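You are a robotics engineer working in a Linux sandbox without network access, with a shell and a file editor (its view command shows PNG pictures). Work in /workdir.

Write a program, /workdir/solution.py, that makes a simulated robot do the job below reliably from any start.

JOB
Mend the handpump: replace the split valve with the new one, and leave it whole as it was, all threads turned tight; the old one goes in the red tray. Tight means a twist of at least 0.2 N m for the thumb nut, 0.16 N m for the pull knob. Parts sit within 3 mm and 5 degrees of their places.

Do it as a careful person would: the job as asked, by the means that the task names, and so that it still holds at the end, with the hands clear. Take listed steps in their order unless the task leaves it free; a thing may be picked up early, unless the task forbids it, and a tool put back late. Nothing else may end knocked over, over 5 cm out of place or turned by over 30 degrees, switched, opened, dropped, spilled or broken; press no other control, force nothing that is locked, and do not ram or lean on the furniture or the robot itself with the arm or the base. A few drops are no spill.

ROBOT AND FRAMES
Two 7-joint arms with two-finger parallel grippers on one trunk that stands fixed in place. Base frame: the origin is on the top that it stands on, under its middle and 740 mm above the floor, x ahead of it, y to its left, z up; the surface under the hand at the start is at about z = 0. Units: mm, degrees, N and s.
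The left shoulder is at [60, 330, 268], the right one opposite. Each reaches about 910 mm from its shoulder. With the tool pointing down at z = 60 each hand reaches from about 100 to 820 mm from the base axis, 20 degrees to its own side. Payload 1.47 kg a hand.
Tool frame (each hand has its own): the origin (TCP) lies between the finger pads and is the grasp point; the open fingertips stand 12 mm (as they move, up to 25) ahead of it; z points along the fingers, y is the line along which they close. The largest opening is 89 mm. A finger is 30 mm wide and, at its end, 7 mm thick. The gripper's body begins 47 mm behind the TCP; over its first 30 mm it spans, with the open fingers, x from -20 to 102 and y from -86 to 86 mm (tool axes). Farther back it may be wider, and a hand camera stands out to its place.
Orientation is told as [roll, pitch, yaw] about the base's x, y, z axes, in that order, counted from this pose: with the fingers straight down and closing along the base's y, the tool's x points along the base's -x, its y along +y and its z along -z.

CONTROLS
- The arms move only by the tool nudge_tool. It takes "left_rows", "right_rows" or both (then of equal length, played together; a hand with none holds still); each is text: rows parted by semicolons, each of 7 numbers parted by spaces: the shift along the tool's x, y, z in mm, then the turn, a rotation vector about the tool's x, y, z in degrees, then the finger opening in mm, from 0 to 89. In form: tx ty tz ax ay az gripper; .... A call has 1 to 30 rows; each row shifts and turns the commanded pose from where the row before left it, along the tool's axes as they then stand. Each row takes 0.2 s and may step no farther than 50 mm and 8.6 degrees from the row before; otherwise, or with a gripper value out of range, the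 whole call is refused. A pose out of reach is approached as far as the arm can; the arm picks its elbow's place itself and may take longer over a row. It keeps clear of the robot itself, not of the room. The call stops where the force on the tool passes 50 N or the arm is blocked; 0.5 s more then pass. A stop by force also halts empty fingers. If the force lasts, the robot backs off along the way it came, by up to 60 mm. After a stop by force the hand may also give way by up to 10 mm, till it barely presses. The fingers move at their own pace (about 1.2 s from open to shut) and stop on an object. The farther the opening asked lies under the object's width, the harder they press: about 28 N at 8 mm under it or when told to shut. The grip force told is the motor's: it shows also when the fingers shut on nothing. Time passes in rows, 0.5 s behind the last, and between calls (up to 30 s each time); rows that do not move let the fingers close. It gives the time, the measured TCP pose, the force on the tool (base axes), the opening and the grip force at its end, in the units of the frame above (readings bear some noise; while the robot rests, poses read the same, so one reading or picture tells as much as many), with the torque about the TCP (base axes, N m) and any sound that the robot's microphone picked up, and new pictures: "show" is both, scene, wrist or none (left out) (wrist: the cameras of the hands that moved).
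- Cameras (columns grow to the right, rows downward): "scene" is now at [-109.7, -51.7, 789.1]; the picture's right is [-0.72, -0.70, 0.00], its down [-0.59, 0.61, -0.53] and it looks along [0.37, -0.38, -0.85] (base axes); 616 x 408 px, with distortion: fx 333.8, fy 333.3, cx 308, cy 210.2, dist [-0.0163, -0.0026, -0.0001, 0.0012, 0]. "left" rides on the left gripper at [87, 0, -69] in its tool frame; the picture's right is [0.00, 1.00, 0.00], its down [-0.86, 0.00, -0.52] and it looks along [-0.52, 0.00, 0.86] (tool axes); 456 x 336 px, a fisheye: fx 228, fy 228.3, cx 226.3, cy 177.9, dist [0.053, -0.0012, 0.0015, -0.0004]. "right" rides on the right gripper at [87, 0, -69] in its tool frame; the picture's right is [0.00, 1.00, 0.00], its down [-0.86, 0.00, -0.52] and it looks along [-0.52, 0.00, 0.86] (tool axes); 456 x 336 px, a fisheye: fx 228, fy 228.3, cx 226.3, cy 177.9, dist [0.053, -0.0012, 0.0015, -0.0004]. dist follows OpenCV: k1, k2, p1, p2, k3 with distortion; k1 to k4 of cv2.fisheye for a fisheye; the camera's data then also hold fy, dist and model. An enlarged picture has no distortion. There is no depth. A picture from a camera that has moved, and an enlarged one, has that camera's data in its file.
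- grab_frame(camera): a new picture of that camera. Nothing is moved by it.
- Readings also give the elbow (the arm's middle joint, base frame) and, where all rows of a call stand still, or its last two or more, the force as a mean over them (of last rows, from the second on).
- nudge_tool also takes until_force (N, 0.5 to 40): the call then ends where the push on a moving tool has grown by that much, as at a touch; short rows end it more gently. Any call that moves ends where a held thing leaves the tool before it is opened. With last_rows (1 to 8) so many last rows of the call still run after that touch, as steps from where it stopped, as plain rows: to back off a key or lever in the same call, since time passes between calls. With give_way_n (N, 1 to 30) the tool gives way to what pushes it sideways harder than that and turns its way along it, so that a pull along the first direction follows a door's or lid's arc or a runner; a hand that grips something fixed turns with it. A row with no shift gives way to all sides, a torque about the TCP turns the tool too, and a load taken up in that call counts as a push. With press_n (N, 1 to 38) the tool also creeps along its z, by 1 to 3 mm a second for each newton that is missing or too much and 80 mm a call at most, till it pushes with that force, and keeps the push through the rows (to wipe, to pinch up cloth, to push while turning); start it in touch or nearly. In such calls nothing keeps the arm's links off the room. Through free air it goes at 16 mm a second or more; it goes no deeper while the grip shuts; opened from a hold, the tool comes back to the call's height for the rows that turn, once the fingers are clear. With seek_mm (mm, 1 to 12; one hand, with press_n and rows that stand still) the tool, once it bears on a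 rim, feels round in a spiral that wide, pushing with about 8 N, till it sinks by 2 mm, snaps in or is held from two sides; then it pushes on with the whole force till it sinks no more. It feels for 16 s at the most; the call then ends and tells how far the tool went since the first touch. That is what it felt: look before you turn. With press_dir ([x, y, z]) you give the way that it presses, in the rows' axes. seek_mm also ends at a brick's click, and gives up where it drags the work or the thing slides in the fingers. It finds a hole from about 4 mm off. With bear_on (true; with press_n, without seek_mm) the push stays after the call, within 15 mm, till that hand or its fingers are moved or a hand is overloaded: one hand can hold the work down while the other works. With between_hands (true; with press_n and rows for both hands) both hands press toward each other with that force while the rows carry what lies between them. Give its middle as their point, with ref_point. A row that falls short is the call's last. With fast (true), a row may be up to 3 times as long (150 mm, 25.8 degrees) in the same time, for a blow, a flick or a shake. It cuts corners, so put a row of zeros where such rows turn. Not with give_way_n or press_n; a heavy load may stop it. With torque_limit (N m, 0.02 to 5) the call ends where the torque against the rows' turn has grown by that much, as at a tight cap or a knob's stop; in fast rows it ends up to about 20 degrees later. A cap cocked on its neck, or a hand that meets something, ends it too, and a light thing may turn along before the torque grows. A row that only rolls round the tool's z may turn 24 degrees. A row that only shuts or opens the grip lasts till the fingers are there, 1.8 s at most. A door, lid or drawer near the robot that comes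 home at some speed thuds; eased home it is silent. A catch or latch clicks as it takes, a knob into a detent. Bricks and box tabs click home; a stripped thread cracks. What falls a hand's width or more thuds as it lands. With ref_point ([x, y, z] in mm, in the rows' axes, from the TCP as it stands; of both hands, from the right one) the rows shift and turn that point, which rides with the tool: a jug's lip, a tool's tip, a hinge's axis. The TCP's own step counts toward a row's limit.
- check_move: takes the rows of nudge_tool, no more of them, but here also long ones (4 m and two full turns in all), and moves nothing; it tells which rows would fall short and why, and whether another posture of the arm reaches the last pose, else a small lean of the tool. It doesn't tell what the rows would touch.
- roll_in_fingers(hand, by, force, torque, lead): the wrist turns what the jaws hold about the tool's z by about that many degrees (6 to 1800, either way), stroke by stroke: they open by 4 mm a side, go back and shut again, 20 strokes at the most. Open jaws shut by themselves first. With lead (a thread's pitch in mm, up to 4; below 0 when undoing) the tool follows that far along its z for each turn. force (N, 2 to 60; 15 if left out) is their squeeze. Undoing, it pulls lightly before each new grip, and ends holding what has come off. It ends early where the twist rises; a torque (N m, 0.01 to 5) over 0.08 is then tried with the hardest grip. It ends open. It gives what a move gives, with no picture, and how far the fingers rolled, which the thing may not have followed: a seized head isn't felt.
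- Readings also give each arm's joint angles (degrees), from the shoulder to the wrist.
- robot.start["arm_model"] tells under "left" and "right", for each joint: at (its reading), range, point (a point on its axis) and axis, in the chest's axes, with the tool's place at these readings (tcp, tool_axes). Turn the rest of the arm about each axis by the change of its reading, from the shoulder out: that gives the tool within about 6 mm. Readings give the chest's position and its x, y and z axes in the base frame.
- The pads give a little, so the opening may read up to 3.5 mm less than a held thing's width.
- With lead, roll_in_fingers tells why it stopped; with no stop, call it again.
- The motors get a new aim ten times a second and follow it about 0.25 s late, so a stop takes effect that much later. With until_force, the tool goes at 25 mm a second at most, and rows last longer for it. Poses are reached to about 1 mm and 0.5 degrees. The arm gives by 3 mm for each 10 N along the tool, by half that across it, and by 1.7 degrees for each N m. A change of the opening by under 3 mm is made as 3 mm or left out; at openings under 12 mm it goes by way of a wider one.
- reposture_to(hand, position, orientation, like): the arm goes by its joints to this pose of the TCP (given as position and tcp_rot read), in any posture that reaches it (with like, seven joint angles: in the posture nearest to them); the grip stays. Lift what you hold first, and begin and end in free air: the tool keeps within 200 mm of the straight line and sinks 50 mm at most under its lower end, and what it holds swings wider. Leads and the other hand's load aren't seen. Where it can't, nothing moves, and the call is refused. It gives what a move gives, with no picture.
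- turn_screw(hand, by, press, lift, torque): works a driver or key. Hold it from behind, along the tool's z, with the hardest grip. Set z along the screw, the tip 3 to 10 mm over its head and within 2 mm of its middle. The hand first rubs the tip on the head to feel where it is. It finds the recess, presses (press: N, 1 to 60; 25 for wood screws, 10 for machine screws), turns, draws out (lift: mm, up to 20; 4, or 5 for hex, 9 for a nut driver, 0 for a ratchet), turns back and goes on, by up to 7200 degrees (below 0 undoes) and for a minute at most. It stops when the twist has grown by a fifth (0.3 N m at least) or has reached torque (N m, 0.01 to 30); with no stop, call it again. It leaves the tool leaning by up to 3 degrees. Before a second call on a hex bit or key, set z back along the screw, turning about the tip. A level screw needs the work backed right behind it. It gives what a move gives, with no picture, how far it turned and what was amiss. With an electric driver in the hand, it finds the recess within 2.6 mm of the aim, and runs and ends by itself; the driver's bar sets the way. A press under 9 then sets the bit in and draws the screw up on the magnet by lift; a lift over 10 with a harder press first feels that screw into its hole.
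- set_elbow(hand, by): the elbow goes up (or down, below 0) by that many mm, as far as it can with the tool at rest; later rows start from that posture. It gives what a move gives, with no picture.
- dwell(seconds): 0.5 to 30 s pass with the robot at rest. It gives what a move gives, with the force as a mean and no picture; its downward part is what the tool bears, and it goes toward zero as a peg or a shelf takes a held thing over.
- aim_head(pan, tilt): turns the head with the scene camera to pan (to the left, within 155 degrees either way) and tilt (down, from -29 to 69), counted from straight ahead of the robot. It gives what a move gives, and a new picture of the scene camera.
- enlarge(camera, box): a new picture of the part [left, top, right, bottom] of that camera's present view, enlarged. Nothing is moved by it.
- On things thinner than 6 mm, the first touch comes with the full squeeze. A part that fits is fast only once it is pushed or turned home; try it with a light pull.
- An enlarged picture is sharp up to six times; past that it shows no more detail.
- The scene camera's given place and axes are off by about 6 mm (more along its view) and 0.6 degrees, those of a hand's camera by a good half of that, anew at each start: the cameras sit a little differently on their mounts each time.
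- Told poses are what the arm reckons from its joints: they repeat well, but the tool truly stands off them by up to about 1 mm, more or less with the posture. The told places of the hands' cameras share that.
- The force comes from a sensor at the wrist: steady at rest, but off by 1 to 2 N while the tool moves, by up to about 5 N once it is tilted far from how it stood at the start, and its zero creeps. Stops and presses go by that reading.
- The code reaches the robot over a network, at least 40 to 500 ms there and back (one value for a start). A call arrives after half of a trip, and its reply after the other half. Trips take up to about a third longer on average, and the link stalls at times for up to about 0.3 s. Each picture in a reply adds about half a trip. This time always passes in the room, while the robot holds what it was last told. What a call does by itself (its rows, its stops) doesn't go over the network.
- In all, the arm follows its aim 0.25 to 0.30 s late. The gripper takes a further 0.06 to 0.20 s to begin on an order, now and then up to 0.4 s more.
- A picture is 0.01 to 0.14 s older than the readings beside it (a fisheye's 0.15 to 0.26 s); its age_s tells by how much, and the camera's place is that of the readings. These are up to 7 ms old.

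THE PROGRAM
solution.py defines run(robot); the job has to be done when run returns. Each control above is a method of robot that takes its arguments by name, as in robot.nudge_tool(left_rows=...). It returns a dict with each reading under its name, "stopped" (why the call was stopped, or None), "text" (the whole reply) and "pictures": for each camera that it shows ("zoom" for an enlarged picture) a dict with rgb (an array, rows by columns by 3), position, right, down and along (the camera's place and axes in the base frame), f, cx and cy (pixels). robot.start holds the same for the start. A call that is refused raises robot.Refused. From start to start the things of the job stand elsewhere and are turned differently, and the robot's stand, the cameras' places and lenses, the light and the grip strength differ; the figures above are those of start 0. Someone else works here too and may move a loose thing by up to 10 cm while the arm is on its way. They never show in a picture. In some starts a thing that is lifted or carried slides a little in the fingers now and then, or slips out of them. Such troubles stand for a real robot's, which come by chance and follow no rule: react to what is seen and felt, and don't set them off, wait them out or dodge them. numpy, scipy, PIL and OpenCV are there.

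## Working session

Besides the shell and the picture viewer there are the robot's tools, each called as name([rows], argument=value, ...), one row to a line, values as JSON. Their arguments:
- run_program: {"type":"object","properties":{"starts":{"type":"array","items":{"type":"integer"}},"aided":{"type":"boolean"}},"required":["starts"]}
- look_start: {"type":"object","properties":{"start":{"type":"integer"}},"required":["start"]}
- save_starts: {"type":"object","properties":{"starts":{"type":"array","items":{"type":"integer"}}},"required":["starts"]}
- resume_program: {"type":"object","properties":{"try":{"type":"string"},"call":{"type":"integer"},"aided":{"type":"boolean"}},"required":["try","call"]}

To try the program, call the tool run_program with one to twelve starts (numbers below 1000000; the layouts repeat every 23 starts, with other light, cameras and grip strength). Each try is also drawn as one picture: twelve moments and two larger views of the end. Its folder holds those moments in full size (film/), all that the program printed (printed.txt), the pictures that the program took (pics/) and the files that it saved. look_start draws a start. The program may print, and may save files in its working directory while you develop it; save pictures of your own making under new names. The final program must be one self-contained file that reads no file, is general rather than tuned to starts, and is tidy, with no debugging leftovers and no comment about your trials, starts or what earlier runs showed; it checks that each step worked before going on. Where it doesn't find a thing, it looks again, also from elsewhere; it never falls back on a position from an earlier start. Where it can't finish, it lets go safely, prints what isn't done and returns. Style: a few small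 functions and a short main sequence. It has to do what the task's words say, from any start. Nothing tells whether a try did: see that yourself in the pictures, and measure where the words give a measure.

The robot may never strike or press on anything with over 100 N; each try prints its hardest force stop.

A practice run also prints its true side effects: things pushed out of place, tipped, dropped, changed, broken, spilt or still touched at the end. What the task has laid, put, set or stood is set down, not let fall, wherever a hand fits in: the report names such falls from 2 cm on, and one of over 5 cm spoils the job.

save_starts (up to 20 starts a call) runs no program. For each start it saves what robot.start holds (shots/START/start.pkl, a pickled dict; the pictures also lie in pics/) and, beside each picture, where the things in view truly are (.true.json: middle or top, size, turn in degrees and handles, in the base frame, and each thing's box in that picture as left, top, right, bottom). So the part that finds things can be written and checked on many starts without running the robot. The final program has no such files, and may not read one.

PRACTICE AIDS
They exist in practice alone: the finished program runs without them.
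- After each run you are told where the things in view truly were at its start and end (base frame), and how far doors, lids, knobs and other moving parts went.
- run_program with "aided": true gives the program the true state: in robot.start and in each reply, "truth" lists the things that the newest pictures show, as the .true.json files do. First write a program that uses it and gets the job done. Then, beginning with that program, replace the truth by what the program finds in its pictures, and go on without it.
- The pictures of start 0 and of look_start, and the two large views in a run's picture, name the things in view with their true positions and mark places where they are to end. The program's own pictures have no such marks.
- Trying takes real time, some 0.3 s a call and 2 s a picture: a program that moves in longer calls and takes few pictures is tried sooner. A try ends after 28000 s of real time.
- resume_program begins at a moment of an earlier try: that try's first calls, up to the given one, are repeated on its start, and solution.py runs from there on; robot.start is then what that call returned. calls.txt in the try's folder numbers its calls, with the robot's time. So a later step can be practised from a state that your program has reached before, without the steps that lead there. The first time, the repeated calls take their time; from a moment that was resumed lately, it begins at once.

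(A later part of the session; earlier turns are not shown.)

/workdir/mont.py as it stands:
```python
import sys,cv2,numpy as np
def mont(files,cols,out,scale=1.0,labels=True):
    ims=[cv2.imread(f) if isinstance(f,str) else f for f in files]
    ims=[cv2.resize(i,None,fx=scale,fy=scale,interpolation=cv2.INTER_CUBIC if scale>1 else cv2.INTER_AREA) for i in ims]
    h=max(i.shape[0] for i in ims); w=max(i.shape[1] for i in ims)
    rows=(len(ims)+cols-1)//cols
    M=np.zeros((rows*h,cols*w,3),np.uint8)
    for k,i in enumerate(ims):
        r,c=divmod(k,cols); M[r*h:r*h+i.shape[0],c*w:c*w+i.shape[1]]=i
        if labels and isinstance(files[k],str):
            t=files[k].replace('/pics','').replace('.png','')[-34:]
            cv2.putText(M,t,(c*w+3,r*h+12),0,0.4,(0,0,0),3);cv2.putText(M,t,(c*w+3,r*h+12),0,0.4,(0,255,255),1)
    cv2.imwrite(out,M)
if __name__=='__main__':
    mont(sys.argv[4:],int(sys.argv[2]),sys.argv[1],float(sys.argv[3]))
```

```bash
cd /workdir; cat src/b_camera.py; cat dev/e19.py; cat dev/data.py; cat dev/c3.py
```

```text
# ---------------------------------------------------------------- pictures

def project(view, points):
    """Pixel (column, row) of points in the base frame; far outside the picture for points behind the camera."""
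    x, y, z = np.moveaxis((points - view["position"]) @ np.array([view["right"], view["down"], view["along"]]).T, -1, 0)
    k = view.get("dist", np.zeros(5))
    if view.get("model") == "fisheye":
        radius = np.hypot(x, y) + 1e-9
        angle = np.arctan2(radius, z)
        scale = angle * np.polyval([k[3], k[2], k[1], k[0], 1], np.minimum(angle, 1.4) ** 2) / radius
        u, v = x * scale, y * scale
    else:
        u, v = x / np.maximum(z, 1e-3), y / np.maximum(z, 1e-3)
        square = np.minimum(u * u + v * v, 2)
        scale = np.polyval([k[4], k[1], k[0], 1], square)
        u, v = (u * scale + 2 * k[2] * u * v + k[3] * (square + 2 * u * u),
                v * scale + 2 * k[3] * u * v + k[2] * (square + 2 * v * v))
    return np.stack([view["cx"] + view["f"] * u, view["cy"] + view.get("fy", view["f"]) * v], -1)


def tinted(picture):
    """The picture with its colours as (redness, blueness, brightness) relative to the table's wood."""
    view = dict(picture, position=np.array(picture["position"], float))
    red, green, blue = np.moveaxis(np.log(picture["rgb"].astype(np.float32) + 4), -1, 0)
    tint = np.dstack([red - green, blue - green, (red + green + blue) / 3])
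    pixels = tint[::2, ::2].reshape(-1, 3)
    ahead = sample(view, tint, plane(np.arange(-20, 260, 5.0), np.arange(-220, 220, 5.0), 0)).reshape(-1, 3)
    warm = ahead[(ahead[:, 0] > 0.18) & (ahead[:, 0] < 0.75) & (ahead[:, 1] < -0.15)]
    wood = np.median(warm, 0) if len(warm) > 1000 else np.float32([0.35, -0.4, np.median(pixels[:, 2])])
    for reach in (0.12, 0.09, 0.07):
        near = np.hypot(*(pixels[:, :2] - wood[:2]).T) < reach
        if near.mean() > 0.01:
            wood = np.median(pixels[near], 0)
    view["tint"] = tint - wood
    return view


def sample(view, image, points):
    """The image's values at points of the base frame, given as an array of rows and columns; NaN outside it."""
    where = project(view, points).astype(np.float32)
    return cv2.remap(image, where, None, cv2.INTER_LINEAR, borderMode=cv2.BORDER_CONSTANT, borderValue=(np.nan,) * 3)


def plane(xs, ys, z):
    return np.stack(np.broadcast_arrays(xs[:, None], ys[None, :], z), -1)


def bare_wood(view):
    """1 where the picture shows the bare table top."""
    red, blue, bright = np.moveaxis(cv2.GaussianBlur(view["tint"], (0, 0), 0.8), -1, 0)
    wood = (abs(red + 0.02) < 0.13) & (blue > -0.13) & (blue < 0.2) & (bright > -0.8) & (bright < 0.42)
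    return ndimage.binary_opening(ndimage.binary_closing(wood), iterations=2).astype(np.float32)


def fused(views, xs, ys, z=5):
    """The colours of a level plane by the vote of the views. Grey, as of the robot in the way, has no vote."""
    colours = np.array([sample(view, view["tint"], plane(xs, ys, z)) for view in views])
    colours[(colours[..., 0] < -0.15) & (colours[..., 0] > -0.48) & (colours[..., 1] > 0.15)] = np.nan
    colours[:, np.isfinite(colours[..., 0]).sum(0) < min(2, len(views))] = (-0.35, 0.4, 0)
    return np.nanmedian(colours, 0)


def likeness(colours, colour):
    """0 to 1: how near the colours are to this one, given with its leeway."""
    middle, leeway = np.array(colour)
    return np.exp(-0.5 * (((colours - middle) / leeway) ** 2).sum(-1))


def peak(scores, xs, ys):
    """The place of the highest score, between the cells, and that score."""
    i, j = np.unravel_index(np.argmax(scores), scores.shape)
    place = []
    for line, k, axis in ((scores[:, j], i, xs), (scores[i], j, ys)):
        before, top, after = line[np.clip([k - 1, k, k + 1], 0, len(line) - 1)]
        place.append(axis[k] + (axis[1] - axis[0]) * 0.5 * (after - before) / (2 * top - before - after + 1e-9))
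    return np.array(place), scores[i, j]


def find_patch(image, xs, ys, size, turns):
    """The rectangle (or, with one size, disc) that stands out most in the image: place, turn, contrast."""
    reach = np.arange(-int(size[0] * 0.7 / (xs[1] - xs[0])) - 4, int(size[0] * 0.7 / (xs[1] - xs[0])) + 5) * (xs[1] - xs[0])
    offsets, best = plane(reach, reach, 0)[..., :2], (None, 0, -1)
    for turn in turns:
        if len(size) == 1:
            beyond = np.linalg.norm(offsets, axis=-1) - size[0] / 2
        else:
            beyond = np.maximum(abs(offsets @ heading(turn)) - size[0] / 2, abs(offsets @ heading(turn + 90)) - size[1] / 2)
        inside, around = np.clip(0.5 - beyond / 5, 0, 1), np.clip(2 - abs(beyond - 10) / 5, 0, 1)
        kernel = inside / inside.sum() - around / around.sum()
        place, score = peak(cv2.filter2D(image.astype(np.float32), -1, kernel, borderType=cv2.BORDER_CONSTANT), xs, ys)
        if score > best[2]:
            best = place, turn, score
    return best


def find_rings(view, guess, rings, reach, cell):
    """Where level circles (radius, height) on one axis best fit the edges in the view, and how well (0 to 1)."""
    steps, total = int(reach / cell), 0
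    for radius, z in rings:
        rim = int(radius / cell) + 3
        span = np.arange(-steps - rim, steps + rim + 1) * cell
        patch = sample(view, view["tint"], plane(guess[0] + span, guess[1] + span, z))
        along_x, along_y = np.nan_to_num(np.gradient(cv2.GaussianBlur(patch * (1.5, 1.5, 1), (0, 0), 1), axis=(0, 1)))
        edges = ((along_x + 1j * along_y) ** 2).sum(-1) / ((along_x ** 2 + along_y ** 2).sum(-1) + 0.04 ** 2)
        offset = np.add.outer(np.arange(-rim, rim + 1), 1j * np.arange(-rim, rim + 1))
        ring = np.exp(-0.5 * ((abs(offset) - radius / cell) / 0.8) ** 2)
        total += signal.fftconvolve(edges, ring * np.exp(-2j * np.angle(offset)) / ring.sum(), "valid").real
    span = np.arange(-steps, steps + 1) * cell
    return peak(total / len(rings), guess[0] + span, guess[1] + span)


def remounted(view, mount):
    """The view with its camera shifted and turned, in its own axes, by the six numbers of the mount."""
    axes = np.array([view["right"], view["down"], view["along"]])
    right, down, along = Rotation.from_rotvec(mount[3:], degrees=True).as_matrix() @ axes
    return dict(view, position=view["position"] + mount[:3] @ axes, right=right, down=down, along=along)


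def on_pump(pump, along, across=0):
    """A place given along the line of the pump's tie rods and across it; the pump is (x, y, yaw)."""
    return pump[:2] + along * heading(pump[2]) + across * heading(pump[2] + 90)


def fit_pump(views, pump):
    """The pump's place and the hand camera's mount, from its nuts and foot bolts seen from several sides."""
    nuts = [(along, 0, [(12.8, 163.6), (4.4, 164.2)]) for along in (-ROD_SPAN, ROD_SPAN)]
    bolts = [(along, across, [(5.3, 13.6)]) for along in (-69, 69) for across in (-31, 31)]
    fit = np.r_[pump, np.zeros(6)]

    def misfit(guess):
        errors = [(project(remounted(view, guess[3:]), np.r_[on_pump(guess, along, across), z]) - pixel)
                  * (view["position"][2] - z) / view["f"] for view, along, across, z, pixel in seen]
        return np.r_[np.ravel(errors) / 0.4, guess[3:6] / 4, guess[6:] / 0.4]

    for marks, reach in ((nuts, 18), (nuts + bolts, 6), (nuts + bolts, 2.5)):
        seen = []
        for view in views:
            true_view = remounted(view, fit[3:])
            for along, across, rings in marks:
                place, score = find_rings(true_view, on_pump(fit, along, across), rings, reach, 0.4)
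                if score > 0.5:
                    seen.append((view, along, across, rings[0][1], project(true_view, np.r_[place, rings[0][1]])))
        fit = optimize.least_squares(misfit, fit, loss="soft_l1").x
    if (abs(misfit(fit)[:-6]).reshape(-1, 2).max(1) < 3).sum() < 7:
        raise Trouble("the pump's nuts and bolts are not seen")
    spout = [sum(np.nansum(likeness(sample(view, view["tint"], np.r_[on_pump(fit, 0, side * 58), 118][None, None]), GREEN))
                 for view in (remounted(view, fit[3:]) for view in views)) for side in (-1, 1)]
    return fit[:3] + (0, 0, 180 * np.argmax(spout)), fit[3:], spout


def hinge_side(view, centre, z):
    """The direction in which the cut round a valve's flap leaves it attached."""
    angles = np.arange(0, 360, 2)
    radii = np.arange(15.5, 23, 0.25)
    points = centre + radii[:, None, None] * heading(angles)
    bright = sample(view, view["tint"], np.dstack([points, np.full(points.shape[:2], z)]))[..., 2]
    cut = np.clip(np.median(bright, 0) - bright.min(0), 0, 0.5)
    return angles[np.argmin(ndimage.uniform_filter1d(cut, GAPW, mode="wrap"))], cut
GAPW=45
ROD_SPAN = 52
GREEN = (-0.63, 0.15, -0.3), (0.15, 0.25, 0.7)
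RED = (0.6, 0.2, -0.1), (0.2, 0.2, 0.6)
TAN = (0, -0.2, 0.38), (0.12, 0.12, 0.25)
def run(robot):
    robot=Tape(robot); T=time.time()
    L,R=Arm(robot,'left'),Arm(robot,'right')
    truth={}
    def note(r):
        for t in r.get('truth') or []:
            if 'centre' in t: truth[t['name']]=t
            elif 'top' in t: truth.setdefault(t['name'],{**t,'centre':t['top']})
        return r
    note(robot.start)
    def at(a,p,z,f): return np.r_[p,z,bearing(np.array(p)-a.base)+180+f]
    def frame(a): return note(robot.grab_frame(camera=a.side))['pictures'][a.side]
    def zoom(a,pic,P,half):
        u,v=project(pic,np.array(P,float)); robot.enlarge(camera=a.side,box=[int(max(0,u-half)),int(max(0,v-half)),int(min(456,u+half)),int(min(336,v+half))])
    for a,azs in((L,(-20,35,90)),(R,(55,5,-45,-90))):
        for i,az in enumerate(azs):
            a.swing(at(a,a.base+420*heading(az),430,0))
            if i==0: a.raise_elbow()
            frame(a)
        a.raise_elbow()
    for pan in(-55,0,55): note(robot.aim_head(pan=pan,tilt=64))
    P=np.array(truth['pull knob']['centre'][:2]); Y=truth['pull knob']['yaw']
    V=np.array(truth['new valve']['centre'][:2]); Tr=np.array(truth['red tray']['centre'][:2])
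    a=max((L,R),key=lambda a:min(np.linalg.norm(p-(R if a is L else L).base) for p in(P,V,Tr)))
    print(a.side)
    for i,f in enumerate((-100,0,100)):
        if not a.reaches([at(a,P,380,f),at(a,P,270,f)]): print('no reach',f); continue
        a.swing(at(a,P,380 if i==0 else 290,f))
        if i==0: a.raise_elbow(); frame(a)
        a.level(270); pic=frame(a); zoom(a,pic,[*P,160],110)
    a.level(330)
    for p,z in((V,130),(Tr,160)):
        for f in(0,60,-60,120,-120):
            if a.reaches([at(a,p,330,f),at(a,p,z,f)]): break
        else: print('no reach',p); continue
        a.swing(at(a,p,330,f)); frame(a)
        if not a.play(a.line(at(a,p,z,f),45),until_force=8):
            pic=frame(a); zoom(a,pic,[*p,5],50 if z==130 else 90)
        else: print('touched',a.pose)
        a.level(330)
import glob,sys,os,re,pickle
import numpy as np,cv2
ns={}
def lib():
    src=''.join(open(f).read() for f in sorted(glob.glob('/workdir/src/*.py')))+open('/workdir/dev/harness.py').read()
    ns.clear(); exec(compile(src,'solution','exec'),ns); return ns
lib()
def survey(s):
    d=glob.glob(f'/workdir/runs/02[45]_start{s}')[0]
    T=ns['load_tape'](d+'/tape.pkl'); views=[];truth={}
    for n,k,r in T:
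        if not isinstance(r,dict): continue
        for t in r.get('truth') or []:
            if 'centre' in t: truth[t['name']]=t
            else: truth.setdefault(t['name'],{**t,'centre':t['top']})
        for c,p in (r.get('pictures') or {}).items():
            p=dict(p,cam=k.get('camera',c),kind=c,reply=r)
            for a in('position','right','down','along'): p[a]=np.array(p[a],float)
            views.append(p)
    return views,truth
from data import *
globals().update(ns)
GREEN=((-0.63,0.15,-0.3),(0.15,0.25,0.7)); RED=((0.6,0.2,-0.1),(0.2,0.2,0.6)); TAN=((0,-0.2,0.38),(0.12,0.12,0.25))
xs,ys=np.arange(-300,750,4.),np.arange(-800,800,4.)
ims=[]
for s in range(23):
    V,T=survey(s); V=[tinted(v) for v in V[3:13]]
    C=fused(V,xs,ys); o=[]
    votes=sum((sample(v,bare_wood(v),plane(xs,ys,0))>.5)*1 for v in V)
    clear=ndimage.binary_opening(votes>=3,iterations=3)
    lab,n=ndimage.label(clear); clear=lab==np.argmax(np.bincount(lab[clear]))
    hull=cv2.fillConvexPoly(np.zeros(clear.shape,np.uint8),cv2.convexHull(cv2.findNonZero(clear.astype(np.uint8))),1)>0
    for name,col,size,turns in(('pull knob',GREEN,(170,95),range(0,180,5)),('red tray',RED,(120,96),range(0,180,5)),('new valve',TAN,(52,),[0])):
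        im=likeness(C,col)*hull; p,y,sc=find_patch(im,xs,ys,size,turns)
        t=T[name]; im[np.hypot(xs[:,None]-p[0],ys[None]-p[1])<size[0]*.7]=0
        o.append('%5.1f %5.1f y%3d s%.2f 2nd %.2f'%(*(p-t['centre'][:2]),(y-t['yaw']+90)%180-90 if len(size)>1 else 0,sc,find_patch(im,xs,ys,size,turns)[2]))
    print('%2d'%s,' | '.join(o))
    im=np.clip(np.exp(np.dstack([C[...,1]-.4,0*C[...,0],C[...,0]+.35])+C[...,2:])*90,0,255); im[~clear]=im[~clear]*.8+(60,0,0); im[~hull]*=.3
    ims.append(cv2.putText(np.ascontiguousarray(im[::-1,::-1]).astype(np.uint8),str(s),(3,14),0,.5,(255,255,255)))
ims.append(ims[0]*0)
cv2.imwrite('../view/a.png',np.vstack([np.hstack(ims[i:i+4]) for i in range(0,24,4)]))
```

```bash
cd /workdir; ls dev runs; wc -l dev/e*.py; cat dev/base.py | head -120; python3 mont.py view/a.png 2 1.5 start0/pics/000_scene.png start0/pics/000_left.png
```

```text
dev:
base.py
c1.py
c2.py
c3.py
c4.py
c5.py
c6.py
c7.py
c8.py
c9.py
data.py
e1.py
e10.py
e11.py
e12.py
e13.py
e14.py
e15.py
e16.py
e17.py
e18.py
e19.py
e2.py
e3.py
e4.py
e5.py
e6.py
e7.py
e8.py
e9.py
harness.py

runs:
003_start2
004_start2
005_start2
006_start2
007_start2
008_start2
009_start2
010_start2
011_start13
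012_start2
013_start13
014_start13
015_start2
016_start2
017_start2
018_start2
019_start13
019_start2
020_start13
021_start13
022_start17
023_start17
024_start0
024_start1
024_start10
024_start11
024_start2
024_start3
024_start4
024_start5
024_start6
024_start7
024_start8
024_start9
025_start12
025_start13
025_start14
025_start15
025_start16
025_start17
025_start18
025_start19
025_start20
025_start21
025_start22
   22 dev/e1.py
   40 dev/e10.py
   41 dev/e11.py
   34 dev/e12.py
   22 dev/e13.py
   35 dev/e14.py
   13 dev/e15.py
   15 dev/e16.py
   25 dev/e17.py
   11 dev/e18.py
   40 dev/e19.py
   23 dev/e2.py
   26 dev/e3.py
   18 dev/e4.py
   29 dev/e5.py
   41 dev/e6.py
   35 dev/e7.py
   14 dev/e8.py
   50 dev/e9.py
  534 total
import numpy as np, cv2, json, pickle, time
from scipy.spatial.transform import Rotation as Rot
R0=np.diag([-1.,1.,-1.])
def rot(rpy): return Rot.from_euler('xyz',rpy,degrees=True).as_matrix()@R0
def rpy_of(R): return Rot.from_matrix(R@R0).as_euler('xyz',degrees=True)
def down(yaw): return rot([0,0,yaw])
def look_R(z,x):
    z=np.array(z,float);z/=np.linalg.norm(z);x=np.array(x,float);x=x-z*(x@z);x/=np.linalg.norm(x)
    return np.c_[x,np.cross(z,x),z]
class Bot:
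    def __init__(s,robot):
        s.r=robot; s.st=dict(robot.start); s.grip={h:min(89,round(s.st[h+'_width']+.2)) for h in('left','right')}
    def call(s,name,**k):
        r=getattr(s.r,name)(**k); s.st.update({a:b for a,b in r.items()}); return r
    def p(s,h): return np.array(s.st[h+'_position'],float)
    def R(s,h): return rot(s.st[h+'_tcp_rot'])
    def rows(s,h,p=None,R=None,g=None,step=45,astep=8,n=None,p0=None,Ra=None):
        p0=s.p(h) if p0 is None else p0; Ra=s.R(h) if Ra is None else Ra
        p=p0 if p is None else np.array(p,float); R=Ra if R is None else R
        g=s.grip[h] if g is None else g
        rv=Rot.from_matrix(Ra.T@R).as_rotvec()
        n=n or int(max(1,np.ceil(np.linalg.norm(p-p0)/step),np.ceil(np.degrees(np.linalg.norm(rv))/astep)))
        out=[]
        for i in range(n):
            Ri=Ra@Rot.from_rotvec(rv*i/n).as_matrix()
            out.append([*(Ri.T@(p-p0)/n),*np.degrees(rv/n),g])
        return out
    @staticmethod
    def txt(rows): return '; '.join(' '.join('%.3f'%v for v in r) for r in rows)
    def play(s,h,rows,**k):
        for i in range(0,len(rows),30):
            r=s.call('nudge_tool',**{h+'_rows':s.txt(rows[i:i+30])},**k)
            if r['stopped']: break
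        s.grip[h]=rows[-1][6]
        return r
    def go(s,h,p=None,R=None,g=None,step=45,astep=8,n=None,**k):
        r=s.play(h,s.rows(h,p,R,g,step,astep,n),**k); s.say(h,r); return r
    def width(s,h,g,**k):
        r=s.play(h,[[0,0,0,0,0,0,g]],**k); s.say(h,r); return r
    def say(s,h,r=None):
        t=s.st
        print('t',t['t'],h,t[h+'_position'],t[h+'_tcp_rot'],'F',t[h+'_contact_force'],'T',t[h+'_ft_torque'],'w',t[h+'_width'],t[h+'_finger_force'],'q',t[h+'_joint angles'],'| stopped:',r and r['stopped'],s.extra(r))
    @staticmethod
    def extra(r):
        if not r: return ''
        return ' // '.join(l for l in r['text'].split('\n') if not l.startswith(('t:','left_','right_','chest','head pan')))
    def truth(s,name):
        return [t for t in s.st.get('truth',[]) if t['name']==name]
    def zoom(s,cam,box): return s.r.enlarge(camera=cam,box=[int(b) for b in box])['pictures']['zoom']
    def frame(s,cam):
        r=s.r.grab_frame(camera=cam); 
        if 'truth' in r: s.st['truth']=r['truth']
        return r['pictures'][cam]
def project(pic,P):
    d=np.asarray(P,float)-np.array(pic['position'])
    x,y,z=d@np.array(pic['right']),d@np.array(pic['down']),d@np.array(pic['along'])
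    f=pic['f'];fy=pic.get('fy',f)
    if pic.get('model')=='fisheye':
        r=np.hypot(x,y)+1e-9;th=np.arctan2(r,z);k=pic['dist']
        td=th*(1+k[0]*th**2+k[1]*th**4+k[2]*th**6+k[3]*th**8);u,v=x/r*td,y/r*td
    else:
        u,v=x/z,y/z
        if 'dist' in pic:
            k=pic['dist'];r2=u*u+v*v;a=1+k[0]*r2+k[1]*r2**2+k[4]*r2**3
            u,v=u*a+2*k[2]*u*v+k[3]*(r2+2*u*u),v*a+k[2]*(r2+2*v*v)+2*k[3]*u*v
    return np.stack([pic['cx']+f*u,pic['cy']+fy*v],-1)
def zoom_at(b,cam,pic,P,half):
    u,v=project(pic,P);H,W=pic['rgb'].shape[:2]
    return b.zoom(cam,[max(0,u-half),max(0,v-half*H/W),min(W,u+half),min(H,v+half*H/W)])
def cam_pose(C,target,flip=True):
    C=np.array(C,float);a=np.array(target,float)-C;a/=np.linalg.norm(a)
    d=np.array([0,0,-1.]);d=d-a*(a@d);d/=np.linalg.norm(d)
    if flip:d=-d
    z=.856*a-.517*d;x=-.517*a-.856*d
    R=look_R(z,x)
    return C-87*R[:,0]+69*R[:,2],R
class Bot2(Bot):
    def __init__(s,robot):
        super().__init__(robot); s.cmd={h:(s.p(h),s.R(h)) for h in('left','right')}; s.quiet=False
    def sync(s,h): s.cmd[h]=(s.p(h),s.R(h))
    def play(s,h,rows,**k):
        p,R=s.cmd[h]
        for r in rows:
            p=p+R@np.array(r[:3]); R=R@Rot.from_rotvec(r[3:6],degrees=True).as_matrix()
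        p0,Ra=s.cmd[h]
        r=super().play(h,rows,**k)
        s.cmd[h]=(p,R)
        if r['stopped'] or 'out of reach' in r['text'] or 'press_n' in k:
            d=p-p0
            if np.allclose(R,Ra,atol=1e-4) and np.linalg.norm(d)>.01: s.cmd[h]=(p0+d*((s.p(h)-p0)@d)/(d@d),R)
            else: s.cmd[h]=(p0,down(s.st[h+'_tcp_rot'][2]))
        return r
    def go(s,h,p=None,R=None,g=None,step=45,astep=8,n=None,hold=0,**k):
        rows=s.rows(h,p,R,g,step,astep,n,*s.cmd[h])
        r=s.play(h,rows+[[0]*6+[rows[-1][6]]]*hold,**k); s.say(h,r); return r
    def by(s,h,d,**k): return s.go(h,s.cmd[h][0]+d,**k)
    def say(s,h,r=None):
        if s.quiet: return
        t=s.st;p,R=s.cmd[h]
        ex=[l for l in (r['text'].split('\n') if r else []) if not l.startswith(('t:','left_','right_','chest','head pan','left joints','right joints'))]
        print(t['t'],h[0],t[h+'_position'],t[h+'_tcp_rot'],'e',np.round(s.p(h)-p,1),'F',t[h+'_contact_force'],'T',t[h+'_ft_torque'],'w',t[h+'_width'],' / '.join(x[:110] for x in ex))
    def tr(s,cam,*names):
        pic=s.frame(cam); print('   ',[(t['name'],t['centre'],t['yaw'],t['tilt']) for t in s.st['truth'] if 'centre' in t and any(n in t['name'] for n in names)]); return pic

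class Bot3(Bot2):
    def to(s,h,p,yaw=None,g=None,step=45,fine=False,say=False,**k):
        q=s.quiet; s.quiet=True
        R=s.cmd[h][1] if yaw is None else down(yaw)
        for i in range(4 if fine else 1):
            r=s.go(h,p,R,g=g,step=step,**k)
            if r['stopped'] and 'until_force' in k: break
            e=s.p(h)-s.cmd[h][0]
            if 'out of reach' in r['text'] or r['stopped']: s.quiet=q; s.say(h,r); raise RuntimeError('blocked')
            s.cmd[h]=(s.cmd[h][0]+e*(.8 if fine else .5),s.cmd[h][1])
            if np.linalg.norm(e)<.4: break
        s.quiet=q
        if say: print('(%d)'%i,np.round(s.p(h)-p,1),end=' '); s.say(h,r)
        return r
```

View /workdir/view/a.png

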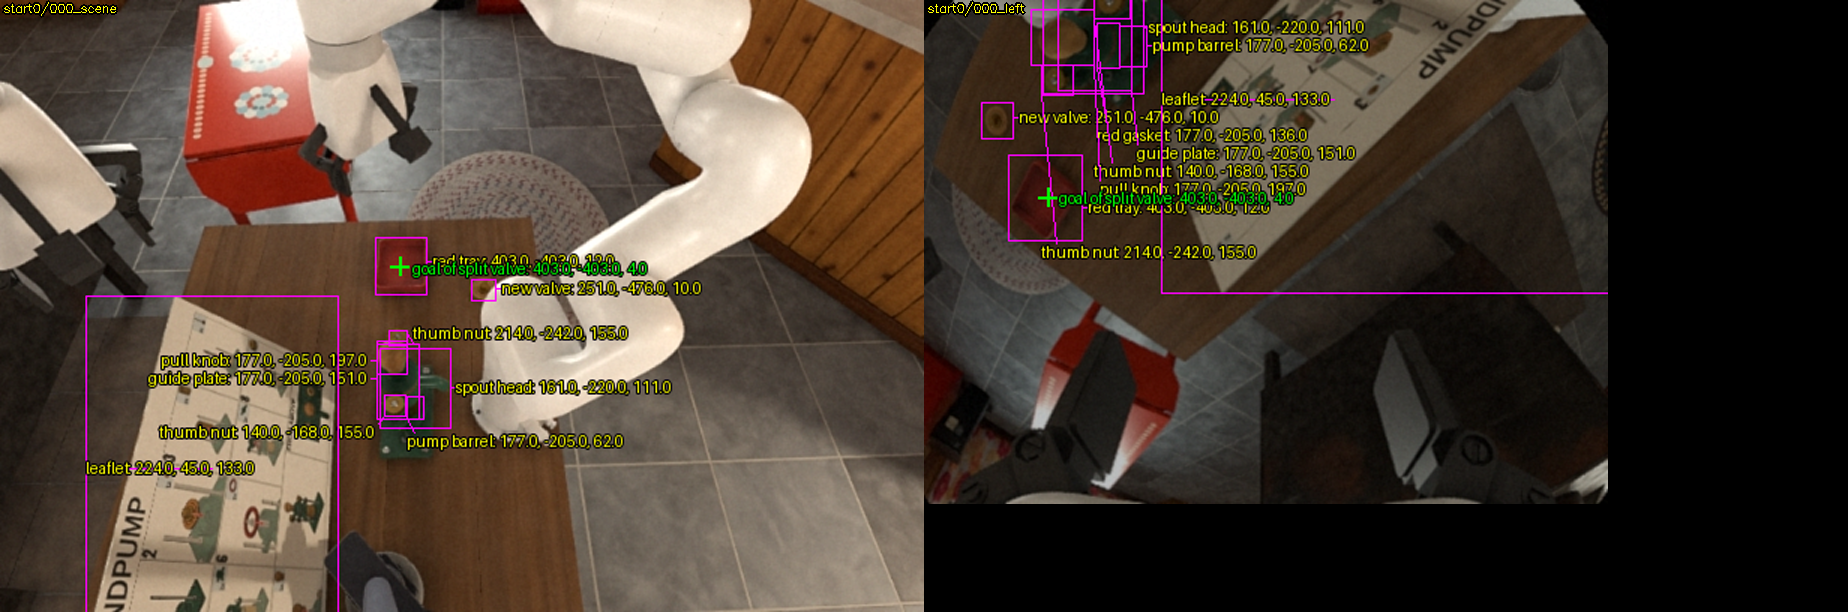

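```bash
cd /workdir; for i in 6 7 9 10 11 12 14; do echo "#### e$i"; cat dev/e$i.py; done
```

```text
#### e6
def run(robot):
    b=Bot(robot)
    t0=time.time()
    P=np.array([180,30,0.]); N=P+[0,-52,0]
    h='left'
    G,O=15,33
    b.grip[h]=G
    def park(xy):
        b.go(h,b.p(h)+[0,0,30],step=5)
        b.go(h,b.p(h)+[0,0,50])
        b.go(h,[*xy,270],down(0))
        b.frame('left')
        b.go(h,[*xy,45])
        b.go(h,[*xy,15],step=3,until_force=3)
        b.width(h,45)
        b.go(h,[*xy,270])
    park((120,150))
    b.go(h,N+[0,0,250],down(90-48),g=34)
    b.go(h,N+[0,0,176],down(90-48),step=15)
    for i in range(40):
        rows=[] if i==0 else [[0,0,0,0,0,0,O],[0,0,1.5,0,0,24,O]]+[[0,0,0,0,0,24,O]]*3
        rows+=[[0,0,0,0,0,0,G],[0,0,-1.5-.083,0,0,-24,G]]+[[0,0,-.083,0,0,-24,G]]*3
        s=b.st['t']
        r=b.play(h,rows);t=b.st
        print(i,t[h+'_position'],t[h+'_tcp_rot'],'F',t[h+'_contact_force'],t[h+'_width'],r['stopped'],'sim',round(b.st['t']-s,1))
        if r['stopped']: break
        if t[h+'_contact_force'][2]>-1.5:
            r=b.play(h,[[0,0,-2.5,0,0,0,G]]+[[0,0,0,0,0,0,G]]*2); print('  pull',b.st[h+'_contact_force'])
            if b.st[h+'_contact_force'][2]>-2: break
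            b.play(h,[[0,0,2.5,0,0,0,G]])
    park((170,160))
    b.go(h,P+[0,0,270],down(0),g=56)
    b.go(h,P+[0,0,213],down(0),step=15)
    b.width(h,20)
    pic=b.frame('right')
    for k in range(7):
        b.go(h,b.p(h)+[0,0,20],step=4,until_force=15)
        pic=b.frame('right')
        print([(t['name'],t['centre'],t['yaw'],t['tilt']) for t in b.st['truth'] if t['name'] in('pump plunger','spout head','red gasket','guide plate','pull knob','pump barrel')])
        if k in(1,3,5,6): zoom_at(b,'right',pic,P+[0,0,100+15*k],100)
    print(time.time()-t0)
#### e7
def run(robot):
    b=Bot2(robot)
    P=np.array([180,30,0.]); h='left'; b.grip[h]=20
    p,R=cam_pose([440,-125,220],P+[0,0,90])
    b.go('right',p,R)
    b.go(h,[180,30,375],down(0),step=10)
    pic=b.frame(h); zoom_at(b,h,pic,P+[0,0,230],80)
    b.go(h,[270,190,375],down(0),step=15)
    b.go(h,[270,190,185],step=25)
    b.go(h,[270,190,160],step=2,until_force=11)
    b.tr('scene','head','gasket','plate','plunger','knob')
    b.width(h,60)
    b.go(h,[270,190,260])
    pic=b.tr(h,'head','gasket','plate','plunger','knob')
    b.go(h,[180,30,260],down(90-25),g=70)
    pic=b.tr(h,'barrel','valve'); zoom_at(b,h,pic,P+[0,0,100],100)
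    b.go(h,[180,30,102],step=20)
    pic=b.frame('right'); zoom_at(b,'right',pic,P+[0,0,120],80)
    b.width(h,40)
    b.go(h,[180,30,125],step=3,until_force=20)
    b.go(h,[180,30,260],step=30)
    b.go(h,[280,70,260],down(0))
    b.go(h,[280,70,85])
    b.go(h,[280,70,65],step=2,until_force=5)
    b.width(h,70)
    b.go(h,[280,70,260],g=70)
    b.go(h,[180,30,260],down(90-25),g=26)
    pic=b.tr(h,'barrel','valve'); zoom_at(b,h,pic,P+[0,0,30],40)
    b.go(h,[180,30,190])
    pic=b.tr(h,'barrel','valve'); zoom_at(b,h,pic,P+[0,0,30],50)
    pic=b.frame('right'); zoom_at(b,'right',pic,P+[0,0,30],40)
    b.go(h,[180,30,100],step=10,until_force=5)
    b.go(h,[180,30,50],step=3,until_force=4)
    pic=b.frame('right'); zoom_at(b,'right',pic,P+[0,0,110],90)
    b.frame(h)
#### e9
def run(robot):
    b=Bot2(robot)
    P=np.array([180,30,0.]); h='left'; b.grip[h]=20
    b.cmd[h]=(b.p(h),down(0))
    p,R=cam_pose([520,-175,260],P+[0,0,90])
    b.go('right',p,R)
    def q(*a,**k):
        b.quiet=True; b.go(*a,**k); b.quiet=False
    q(h,[180,30,360],down(0),step=10)
    q(h,[270,190,360],down(0),step=15)
    b.go(h,[270,190,178],step=25)
    for k in range(6): b.by(h,[0,0,-2],hold=2)
    b.tr('scene','head','gasket','plate','plunger','knob')
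    b.width(h,60)
    q(h,[270,190,260])
    b.go(h,[180,30,260],down(90-33),g=70)
    b.go(h,[180,30,102],step=20)
    b.width(h,40)
    q(h,[180,30,260],step=30)
    q(h,[300,30,260],down(90))
    b.go(h,[300,30,80])
    for k in range(4): b.by(h,[0,0,-2],hold=2)
    b.width(h,70)
    q(h,[300,30,260],g=70)
    b.go(h,[180,30,200],down(90-33),g=26)
    b.go(h,[180,30,100],step=10,until_force=5)
    b.go(h,[180,30,60],step=3,until_force=4)
    pic=b.frame('right'); zoom_at(b,'right',pic,P+[0,0,60],40)
    b.width(h,5)
    b.frame(h)
    b.go(h,[180,30,80],step=3,until_force=10)
    b.go(h,[180,30,240],step=20)
    pic=b.tr(h,'valve'); zoom_at(b,h,pic,P+[0,0,200],100)
    q(h,[111,-170,240],down(90))
    b.go(h,[111,-170,50])
    b.go(h,[111,-170,30],step=2,until_force=3)
    b.width(h,30)
    q(h,[111,-170,220])
    b.go(h,[230,-87,220],down(160),g=40)
    pic=b.tr(h,'valve'); zoom_at(b,h,pic,[230,-87,5],40)
    b.go(h,[230,-87,36],step=25)
    b.width(h,5)
    q(h,[230,-87,240])
    b.go(h,[180,30,240],down(90-33))
    b.go(h,[180,30,80],step=10,until_force=5)
    b.go(h,[180,30,55],step=2,until_force=3)
    b.tr('right','valve')
    b.width(h,26)
    q(h,[180,30,240],step=20)
    b.tr(h,'valve')
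#### e10
BASE={'left':np.array([60,330.]),'right':np.array([60,-330.])}
def wrap(a): return (a+180)%360-180
def phi(h,p,yaw):
    d=np.array(p[:2])-BASE[h]; return wrap(yaw-np.degrees(np.arctan2(d[1],d[0]))-180)
def polar_path(h,p0,f0,p1,f1,n=None):
    a=[np.array(p[:2])-BASE[h] for p in(p0,p1)]
    r=[np.linalg.norm(x) for x in a];az=[np.degrees(np.arctan2(x[1],x[0])) for x in a]
    n=n or 6
    out=[]
    for t in np.linspace(0,1,n+1)[1:]:
        A=az[0]+t*(az[1]-az[0]);rr=r[0]+t*(r[1]-r[0])
        out.append((np.r_[BASE[h]+rr*np.array([np.cos(np.radians(A)),np.sin(np.radians(A))]),p0[2]+t*(p1[2]-p0[2])],A+180+f0+t*(f1-f0)))
    return out
def rows_of(p,yaw,way,g):
    out=[]
    for q,y in way:
        out.append([*(down(yaw).T@(np.array(q)-p)),0,0,-wrap(y-yaw),g]);p,yaw=np.array(q,float),y
    return out
def run(robot):
    b=Bot2(robot)
    HOME={'left':[330,480,420],'right':[330,-480,420]}
    AWAY={'left':[130,640,420],'right':[130,-640,420]}
    def to(h,p,f):
        way=polar_path(h,b.p(h),phi(h,b.p(h),b.st[h+'_tcp_rot'][2]),p,f,45)
        r=b.play(h,rows_of(b.p(h),b.st[h+'_tcp_rot'][2],way,60)); b.sync(h)
        r=b.call('set_elbow',hand=h,by=200); print(h,b.p(h),b.st[h+'_joint angles'],b.st[h+'_elbow'],b.extra(r)[:150])
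    def chk(h,p,yaw,zs,swing=0):
        f=phi(h,p,yaw); p0=b.p(h);y0=b.st[h+'_tcp_rot'][2]
        way=polar_path(h,p0,phi(h,p0,y0),[*p,zs[0]],f)
        way+=[([*p,z],yaw) for z in zs[1:]]
        if swing: way+=[([*p,zs[-1]],yaw+s) for s in(swing,-swing,swing,-swing)]
        t=robot.check_move(**{h+'_rows':b.txt(rows_of(p0,y0,way,34))})['text']
        return '%d(f%d):'%(wrap(yaw),f)+('ok' if 'every row' in t else t.split('short: ')[1].replace('the arm would meet ','').replace('another posture of the arm reaches the last pose','AP')[:90])
    for h,o in(('right','left'),('left','right')):
        to(o,AWAY[o],0); to(h,HOME[h],0)
        for name,P,Y in(('A',(177,-205),-45),('B',(247,-276),-45),('C',(180,30),-90),('D',(134,-35),45),('E',(64,-106),45),('F',(120,-30),90),('G',(64,-177),45)):
            u=np.array([np.cos(np.radians(Y)),np.sin(np.radians(Y))])
            print(h,name)
            for s in(1,-1): print('   nut',s,*[chk(h,np.array(P)+52*s*u,Y+k,[300,176],48) for k in(0,180)],sep=' | ')
            print('   valve',*[chk(h,P,Y+k,[300,150,56]) for k in(33,-33,147,213)],sep=' | ')
#### e11
def run(robot):
    b=Bot3(robot)
    P=np.array([180,30,0.]); h='left'; b.grip[h]=5
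    b.cmd[h]=(b.p(h),down(57))
    def Z(xy,z): return np.array([xy[0],xy[1],z],float)
    r=b.call('reposture_to',hand='right',position=[450,-600,500],orientation=[0,0,150]); b.sync('right'); b.say('right',r)
    b.to(h,[330,-120,240],150)
    b.to(h,[330,-120,50])
    b.to(h,[330,-120,30],step=2,until_force=3,say=True)
    b.width(h,30)
    b.to(h,[330,-120,220])
    b.to(h,[230,-87,220],160,g=40)
    b.to(h,[230,-87,50],step=25,fine=True,say=True)
    b.to(h,[230,-87,36],step=7,say=True)
    b.width(h,5)
    b.to(h,[230,-87,240])
    b.to(h,Z(P,240),57,fine=True,say=True)
    b.to(h,Z(P,75),step=10,fine=True,say=True)
    b.to(h,Z(P,55),step=2,until_force=3,say=True)
    b.width(h,26)
    b.to(h,Z(P,240),step=20)
    b.tr(h,'valve')
    b.to(h,[299,30,240],90,g=70)
    b.to(h,[299,30,76],step=25,fine=True,say=True)
    b.width(h,40)
    b.to(h,[299,30,260])
    b.to(h,Z(P,260),57)
    pic=b.tr(h,'barrel'); zoom_at(b,h,pic,Z(P,200),100)
    b.to(h,Z(P,120),step=15,fine=True,say=True)
    b.to(h,Z(P,98),step=2,until_force=6,say=True)
    b.width(h,66)
    b.to(h,Z(P,260),step=25)
    b.tr(h,'barrel')
    b.to(h,[272,190,260],0,g=60)
    b.to(h,[272,190,165],step=20,fine=True,say=True)
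    b.width(h,20)
    b.to(h,[272,190,185],step=4,say=True)
    b.to(h,[272,190,360],step=20)
    b.to(h,Z(P,360),step=15)
    b.to(h,Z(P,335),step=10,fine=True,say=True)
    pic=b.tr(h,'head','gasket','plate','plunger','knob'); zoom_at(b,h,pic,Z(P,200),70)
#### e12
def run(robot):
    b=Bot3(robot)
    P=np.array([180,30,0.]); h='left'; b.grip[h]=20
    b.cmd[h]=(b.p(h),down(0))
    def Z(xy,z): return np.array([xy[0],xy[1],z],float)
    names=('head','gasket','plate','plunger','knob')
    b.to(h,[177.3,30,330],step=10,say=True)
    for z in(305,280,265,250,250,225,200):
        b.to(h,Z(b.cmd[h][0],z),step=2,until_force=4,say=True,hold=0)
        if z in(305,250,200): b.tr(h,*names)
    b.width(h,60)
    b.to(h,Z(P,280))
    b.tr(h,*names)
    G,O=15,33
    N=P+[0,52,0]
    b.to(h,[119,149,280],90,g=40)
    b.to(h,[119,149,45],step=25,fine=True)
    b.to(h,[119,149,31],step=7,say=True)
    b.width(h,G)
    b.to(h,[119,149,250])
    b.to(h,Z(N,250),138)
    pic=b.tr(h,'nut'); zoom_at(b,h,pic,Z(N,210),60)
    b.to(h,Z(N,203),step=10,fine=True,say=True)
    b.to(h,Z(N,175),step=2,until_force=4,say=True)
    b.tr(h,'nut')
    for i in range(34):
        rows=[[0,0,0,0,0,0,G],[0,0,1.5,0,0,0,G]] if i==0 else [[0,0,0,0,0,0,O]]+[[0,0,0,0,0,-24,O]]*4+[[0,0,0,0,0,0,G]]
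        b.play(h,rows)
        s=b.st['t']; y0=b.st[h+'_tcp_rot'][2]
        r=b.play(h,[[0,0,.083,0,0,24,G]]*4,torque_limit=.12);t=b.st
        print(i,t[h+'_position'],t[h+'_tcp_rot'][2],'F',t[h+'_contact_force'],'T',t[h+'_ft_torque'][2],r['stopped'],'sim',round(b.st['t']-s,1))
        if i in(1,8): b.tr(h,'nut')
        if r['stopped']: print(r['text'][-400:]); break
    b.tr(h,'nut')
#### e14
BASE={'left':np.array([60,330.]),'right':np.array([60,-330.])}
def wrap(a): return (a+180)%360-180
def azi(h,p): d=np.array(p[:2])-BASE[h]; return np.degrees(np.arctan2(d[1],d[0]))
def phi(h,p,yaw): return wrap(yaw-azi(h,p)-180)
def polar_path(h,p0,f0,p1,f1,n=None):
    a=[np.array(p[:2])-BASE[h] for p in(p0,p1)]
    r=[np.linalg.norm(x) for x in a];az=[np.degrees(np.arctan2(x[1],x[0])) for x in a]
    n=n or 6
    out=[]
    for t in np.linspace(0,1,n+1)[1:]:
        A=az[0]+t*(az[1]-az[0]);rr=r[0]+t*(r[1]-r[0])
        out.append((np.r_[BASE[h]+rr*np.array([np.cos(np.radians(A)),np.sin(np.radians(A))]),p0[2]+t*(p1[2]-p0[2])],A+180+f0+t*(f1-f0)))
    return out
def rows_of(p,yaw,way,g):
    out=[]
    for q,y in way:
        out.append([*(down(yaw).T@(np.array(q)-p)),0,0,-wrap(y-yaw),g]);p,yaw=np.array(q,float),y
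    return out
def run(robot):
    b=Bot2(robot); T=time.time(); print('clock',T)
    def to(h,p,f):
        f0=phi(h,b.p(h),b.st[h+'_tcp_rot'][2]); q7=b.st[h+'_joint angles'][6]; f0=q7+wrap(f0-q7)
        way=polar_path(h,b.p(h),f0,p,f,30)
        r=b.play(h,rows_of(b.p(h),b.st[h+'_tcp_rot'][2],way,60)); b.sync(h)
        r=b.call('set_elbow',hand=h,by=200); print(h,b.p(h),b.st[h+'_joint angles'],b.st[h+'_elbow'],b.extra(r)[:150])
    def chk(h,p,f,zs,swing=0):
        yaw=azi(h,p)+180+f; p0=b.p(h);y0=b.st[h+'_tcp_rot'][2]
        way=polar_path(h,p0,phi(h,p0,y0),[*p,zs[0]],f)
        way+=[([*p,z],yaw) for z in zs[1:]]
        t=robot.check_move(**{h+'_rows':b.txt(rows_of(p0,y0,way,34))})['text']
        return 'f%d:'%f+('ok' if 'every row' in t else t.split('short: ')[1].replace('the arm would meet ','').replace('another posture of the arm reaches the last pose','AP')[:70])
    to('left',[60,630,430],0); to('right',[380,-330,430],0)
    pts=[(13,-121),(4,-168),(111,-170),(120,-191),(198,-414),(212,-429),(180,-224),(221,-476),(113,123),(144,121),(145,192),(126,138),(320,203),(450,71),(262,120)]
    for p in pts: print(p,*[chk('right',p,f,[300,150,35]) for f in(-120,-60,0,60,120)],sep=' | ')
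    print('clock',time.time(),time.time()-T)
```

```bash
cd /workdir; for d in runs/0{08,09,10,12,15,16,17,18}_start2; do echo $d $(wc -l < $d/printed.txt) $(wc -l < $d/calls.txt); done; ls runs/025_start12; tail -n 30 runs/018_start2/printed.txt | cut -c1-220
```

```text
runs/008_start2 34 44
runs/009_start2 60 110
runs/010_start2 26 148
runs/012_start2 39 166
runs/015_start2 14 148
runs/016_start2 23 201
runs/017_start2 57 288
runs/018_start2 36 359
calls.txt
film
film.png
pics
printed.txt
solution.py
tape.pkl
3 106.1 T -0.02 28.4 [-35.0] ['left_mean force: [0.02, -0.2, 0.56]', 'right_mean force: [0.04, 0.14, -0.76]']
3 103.1 T -0.03 27.1 [-38.0] ['left_mean force: [0.69, 0.21, 0.51]', 'right_mean force: [0.01, 0.15, -0.74]']
3 100.0 T 0.03 27.6 [-41.0] ['left_mean force: [0.53, -0.33, 0.29]', 'right_mean force: [0.03, 0.15, -0.72]']
3 97.4 T 0.01 28.1 [-44.0] ['left_mean force: [0.48, -0.26, 0.15]', 'right_mean force: [0.02, 0.16, -0.67]']
3 94.1 T -0.01 27.8 [-47.0] ['left_mean force: [0.57, -0.27, 0.29]', 'right_mean force: [0.0, 0.17, -0.66]']
5 89.2 T 0.0 27.5 [-52.0] ['left_mean force: [0.1, 0.13, 0.06]', 'right_mean force: [0.01, 0.18, -0.62]']
5 84.2 T 0.01 27.9 [-57.0] ['left_mean force: [0.3, -0.4, 0.47]', 'right_mean force: [0.03, 0.2, -0.6]']
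5 79.0 T 0.01 28.4 [-62.0] ['left_mean force: [0.84, -0.02, 0.31]', 'right_mean force: [0.03, 0.2, -0.59]']
-2 81.1 T -0.03 28.3 [-60.0] ['left_mean force: [0.42, -0.16, 0.39]', 'right_mean force: [0.03, 0.17, -0.59]']
-2 83.2 T -0.02 27.3 [-58.0] ['left_mean force: [0.27, -0.22, 0.17]', 'right_mean force: [0.03, 0.15, -0.59]']
671.2 l [179.9, 82.3, 177.3] [-0.2, 0.1, 83.2] e [ 0.1  0.3 -0.5] F [0.5, 0.0, 0.0] T [-0.02, 0.07, -0.01] w 33.2 
(3) [ 0.   0.2 -0.8] 678.6 l [180.0, 30.2, 207.2] [-0.2, -0.1, 90.0] e [ 0.   0.  -0.2] F [0.4, 0.2, 0.4] T [-0.04, 0.06, -0.01] w 60.5 
680.7 l [180.0, 30.2, 207.4] [-0.2, -0.1, 90.0] e [0. 0. 0.] F [0.3, 0.3, 0.8] T [-0.05, 0.05, -0.01] w 39.2 
0 90.0 T -0.01 26.9 [-90.0, -90.0] ['left_mean force: [0.32, 0.15, 0.77]', 'right_mean force: [0.11, 0.13, -0.61]']
3 87.5 T 0.14 27.6 [-92.0, -90.0] ['left_mean force: [-0.3, 0.15, 0.68]', 'right_mean force: [0.07, 0.12, -0.6]']
3 84.9 T 0.37 27.3 [-95.0, -90.0] ['left_mean force: [-0.6, 0.42, 0.31]', 'right_mean force: [0.08, 0.09, -0.59]']
3 81.8 T 0.32 27.4 [-95.0, -90.0] ['left_mean force: [-0.13, 0.44, 0.45]', 'right_mean force: [0.07, 0.08, -0.61]']
3 78.5 T 0.31 26.9 [-95.0, -90.0] ['left_mean force: [-0.52, -0.6, 0.15]', 'right_mean force: [0.09, 0.07, -0.61]']
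3 75.8 T 0.4 27.0 [-95.0, -90.0] ['left_mean force: [-0.38, -0.42, 0.19]', 'right_mean force: [0.09, 0.08, -0.6]']
3 73.0 T 0.47 26.8 [-96.0, -91.0] ['left_mean force: [-0.35, -0.3, 0.01]', 'right_mean force: [0.15, 0.09, -0.61]']
3 70.1 T 0.49 27.3 [-96.0, -91.0] ['left_mean force: [-0.41, 0.27, 0.45]', 'right_mean force: [0.12, 0.1, -0.63]']
3 67.0 T 0.46 27.2 [-96.0, -91.0] ['left_mean force: [-0.43, -0.05, 0.16]', 'right_mean force: [0.12, 0.08, -0.63]']
5 61.7 T 0.43 27.4 [-96.0, -91.0] ['left_mean force: [-2.56, -0.42, 0.37]', 'right_mean force: [0.09, 0.09, -0.62]']
5 56.7 T 0.46 26.8 [-96.0, -91.0] ['left_mean force: [-3.11, 0.02, 0.08]', 'right_mean force: [0.09, 0.13, -0.59]']
-3 59.0 T 0.07 26.8 [-93.0, -90.0] ['left_mean force: [-2.21, 0.06, 0.3]', 'right_mean force: [0.09, 0.11, -0.63]']
-3 62.1 T -0.02 26.0 [-90.0, -90.0] ['left_mean force: [-0.69, -0.55, -0.2]', 'right_mean force: [0.08, 0.1, -0.63]']
-3 64.8 T -0.1 26.9 [-88.0, -90.0] ['left_mean force: [0.31, -0.55, 0.21]', 'right_mean force: [0.09, 0.1, -0.6]']
-3 67.8 T -0.27 26.8 [-85.0, -90.0] ['left_mean force: [-2.36, -1.27, -0.03]', 'right_mean force: [0.06, 0.13, -0.63]']
-3 70.4 T -0.27 27.3 [-82.0, -90.0] ['left_mean force: [-0.52, -1.07, 0.27]', 'right_mean force: [0.05, 0.16, -0.62]']
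-3 73.6 T -0.27 26.7 [-79.0, -90.0] ['left_mean force: [-2.55, 0.32, 0.0]', 'right_mean force: [0.02, 0.15, -0.63]']
```

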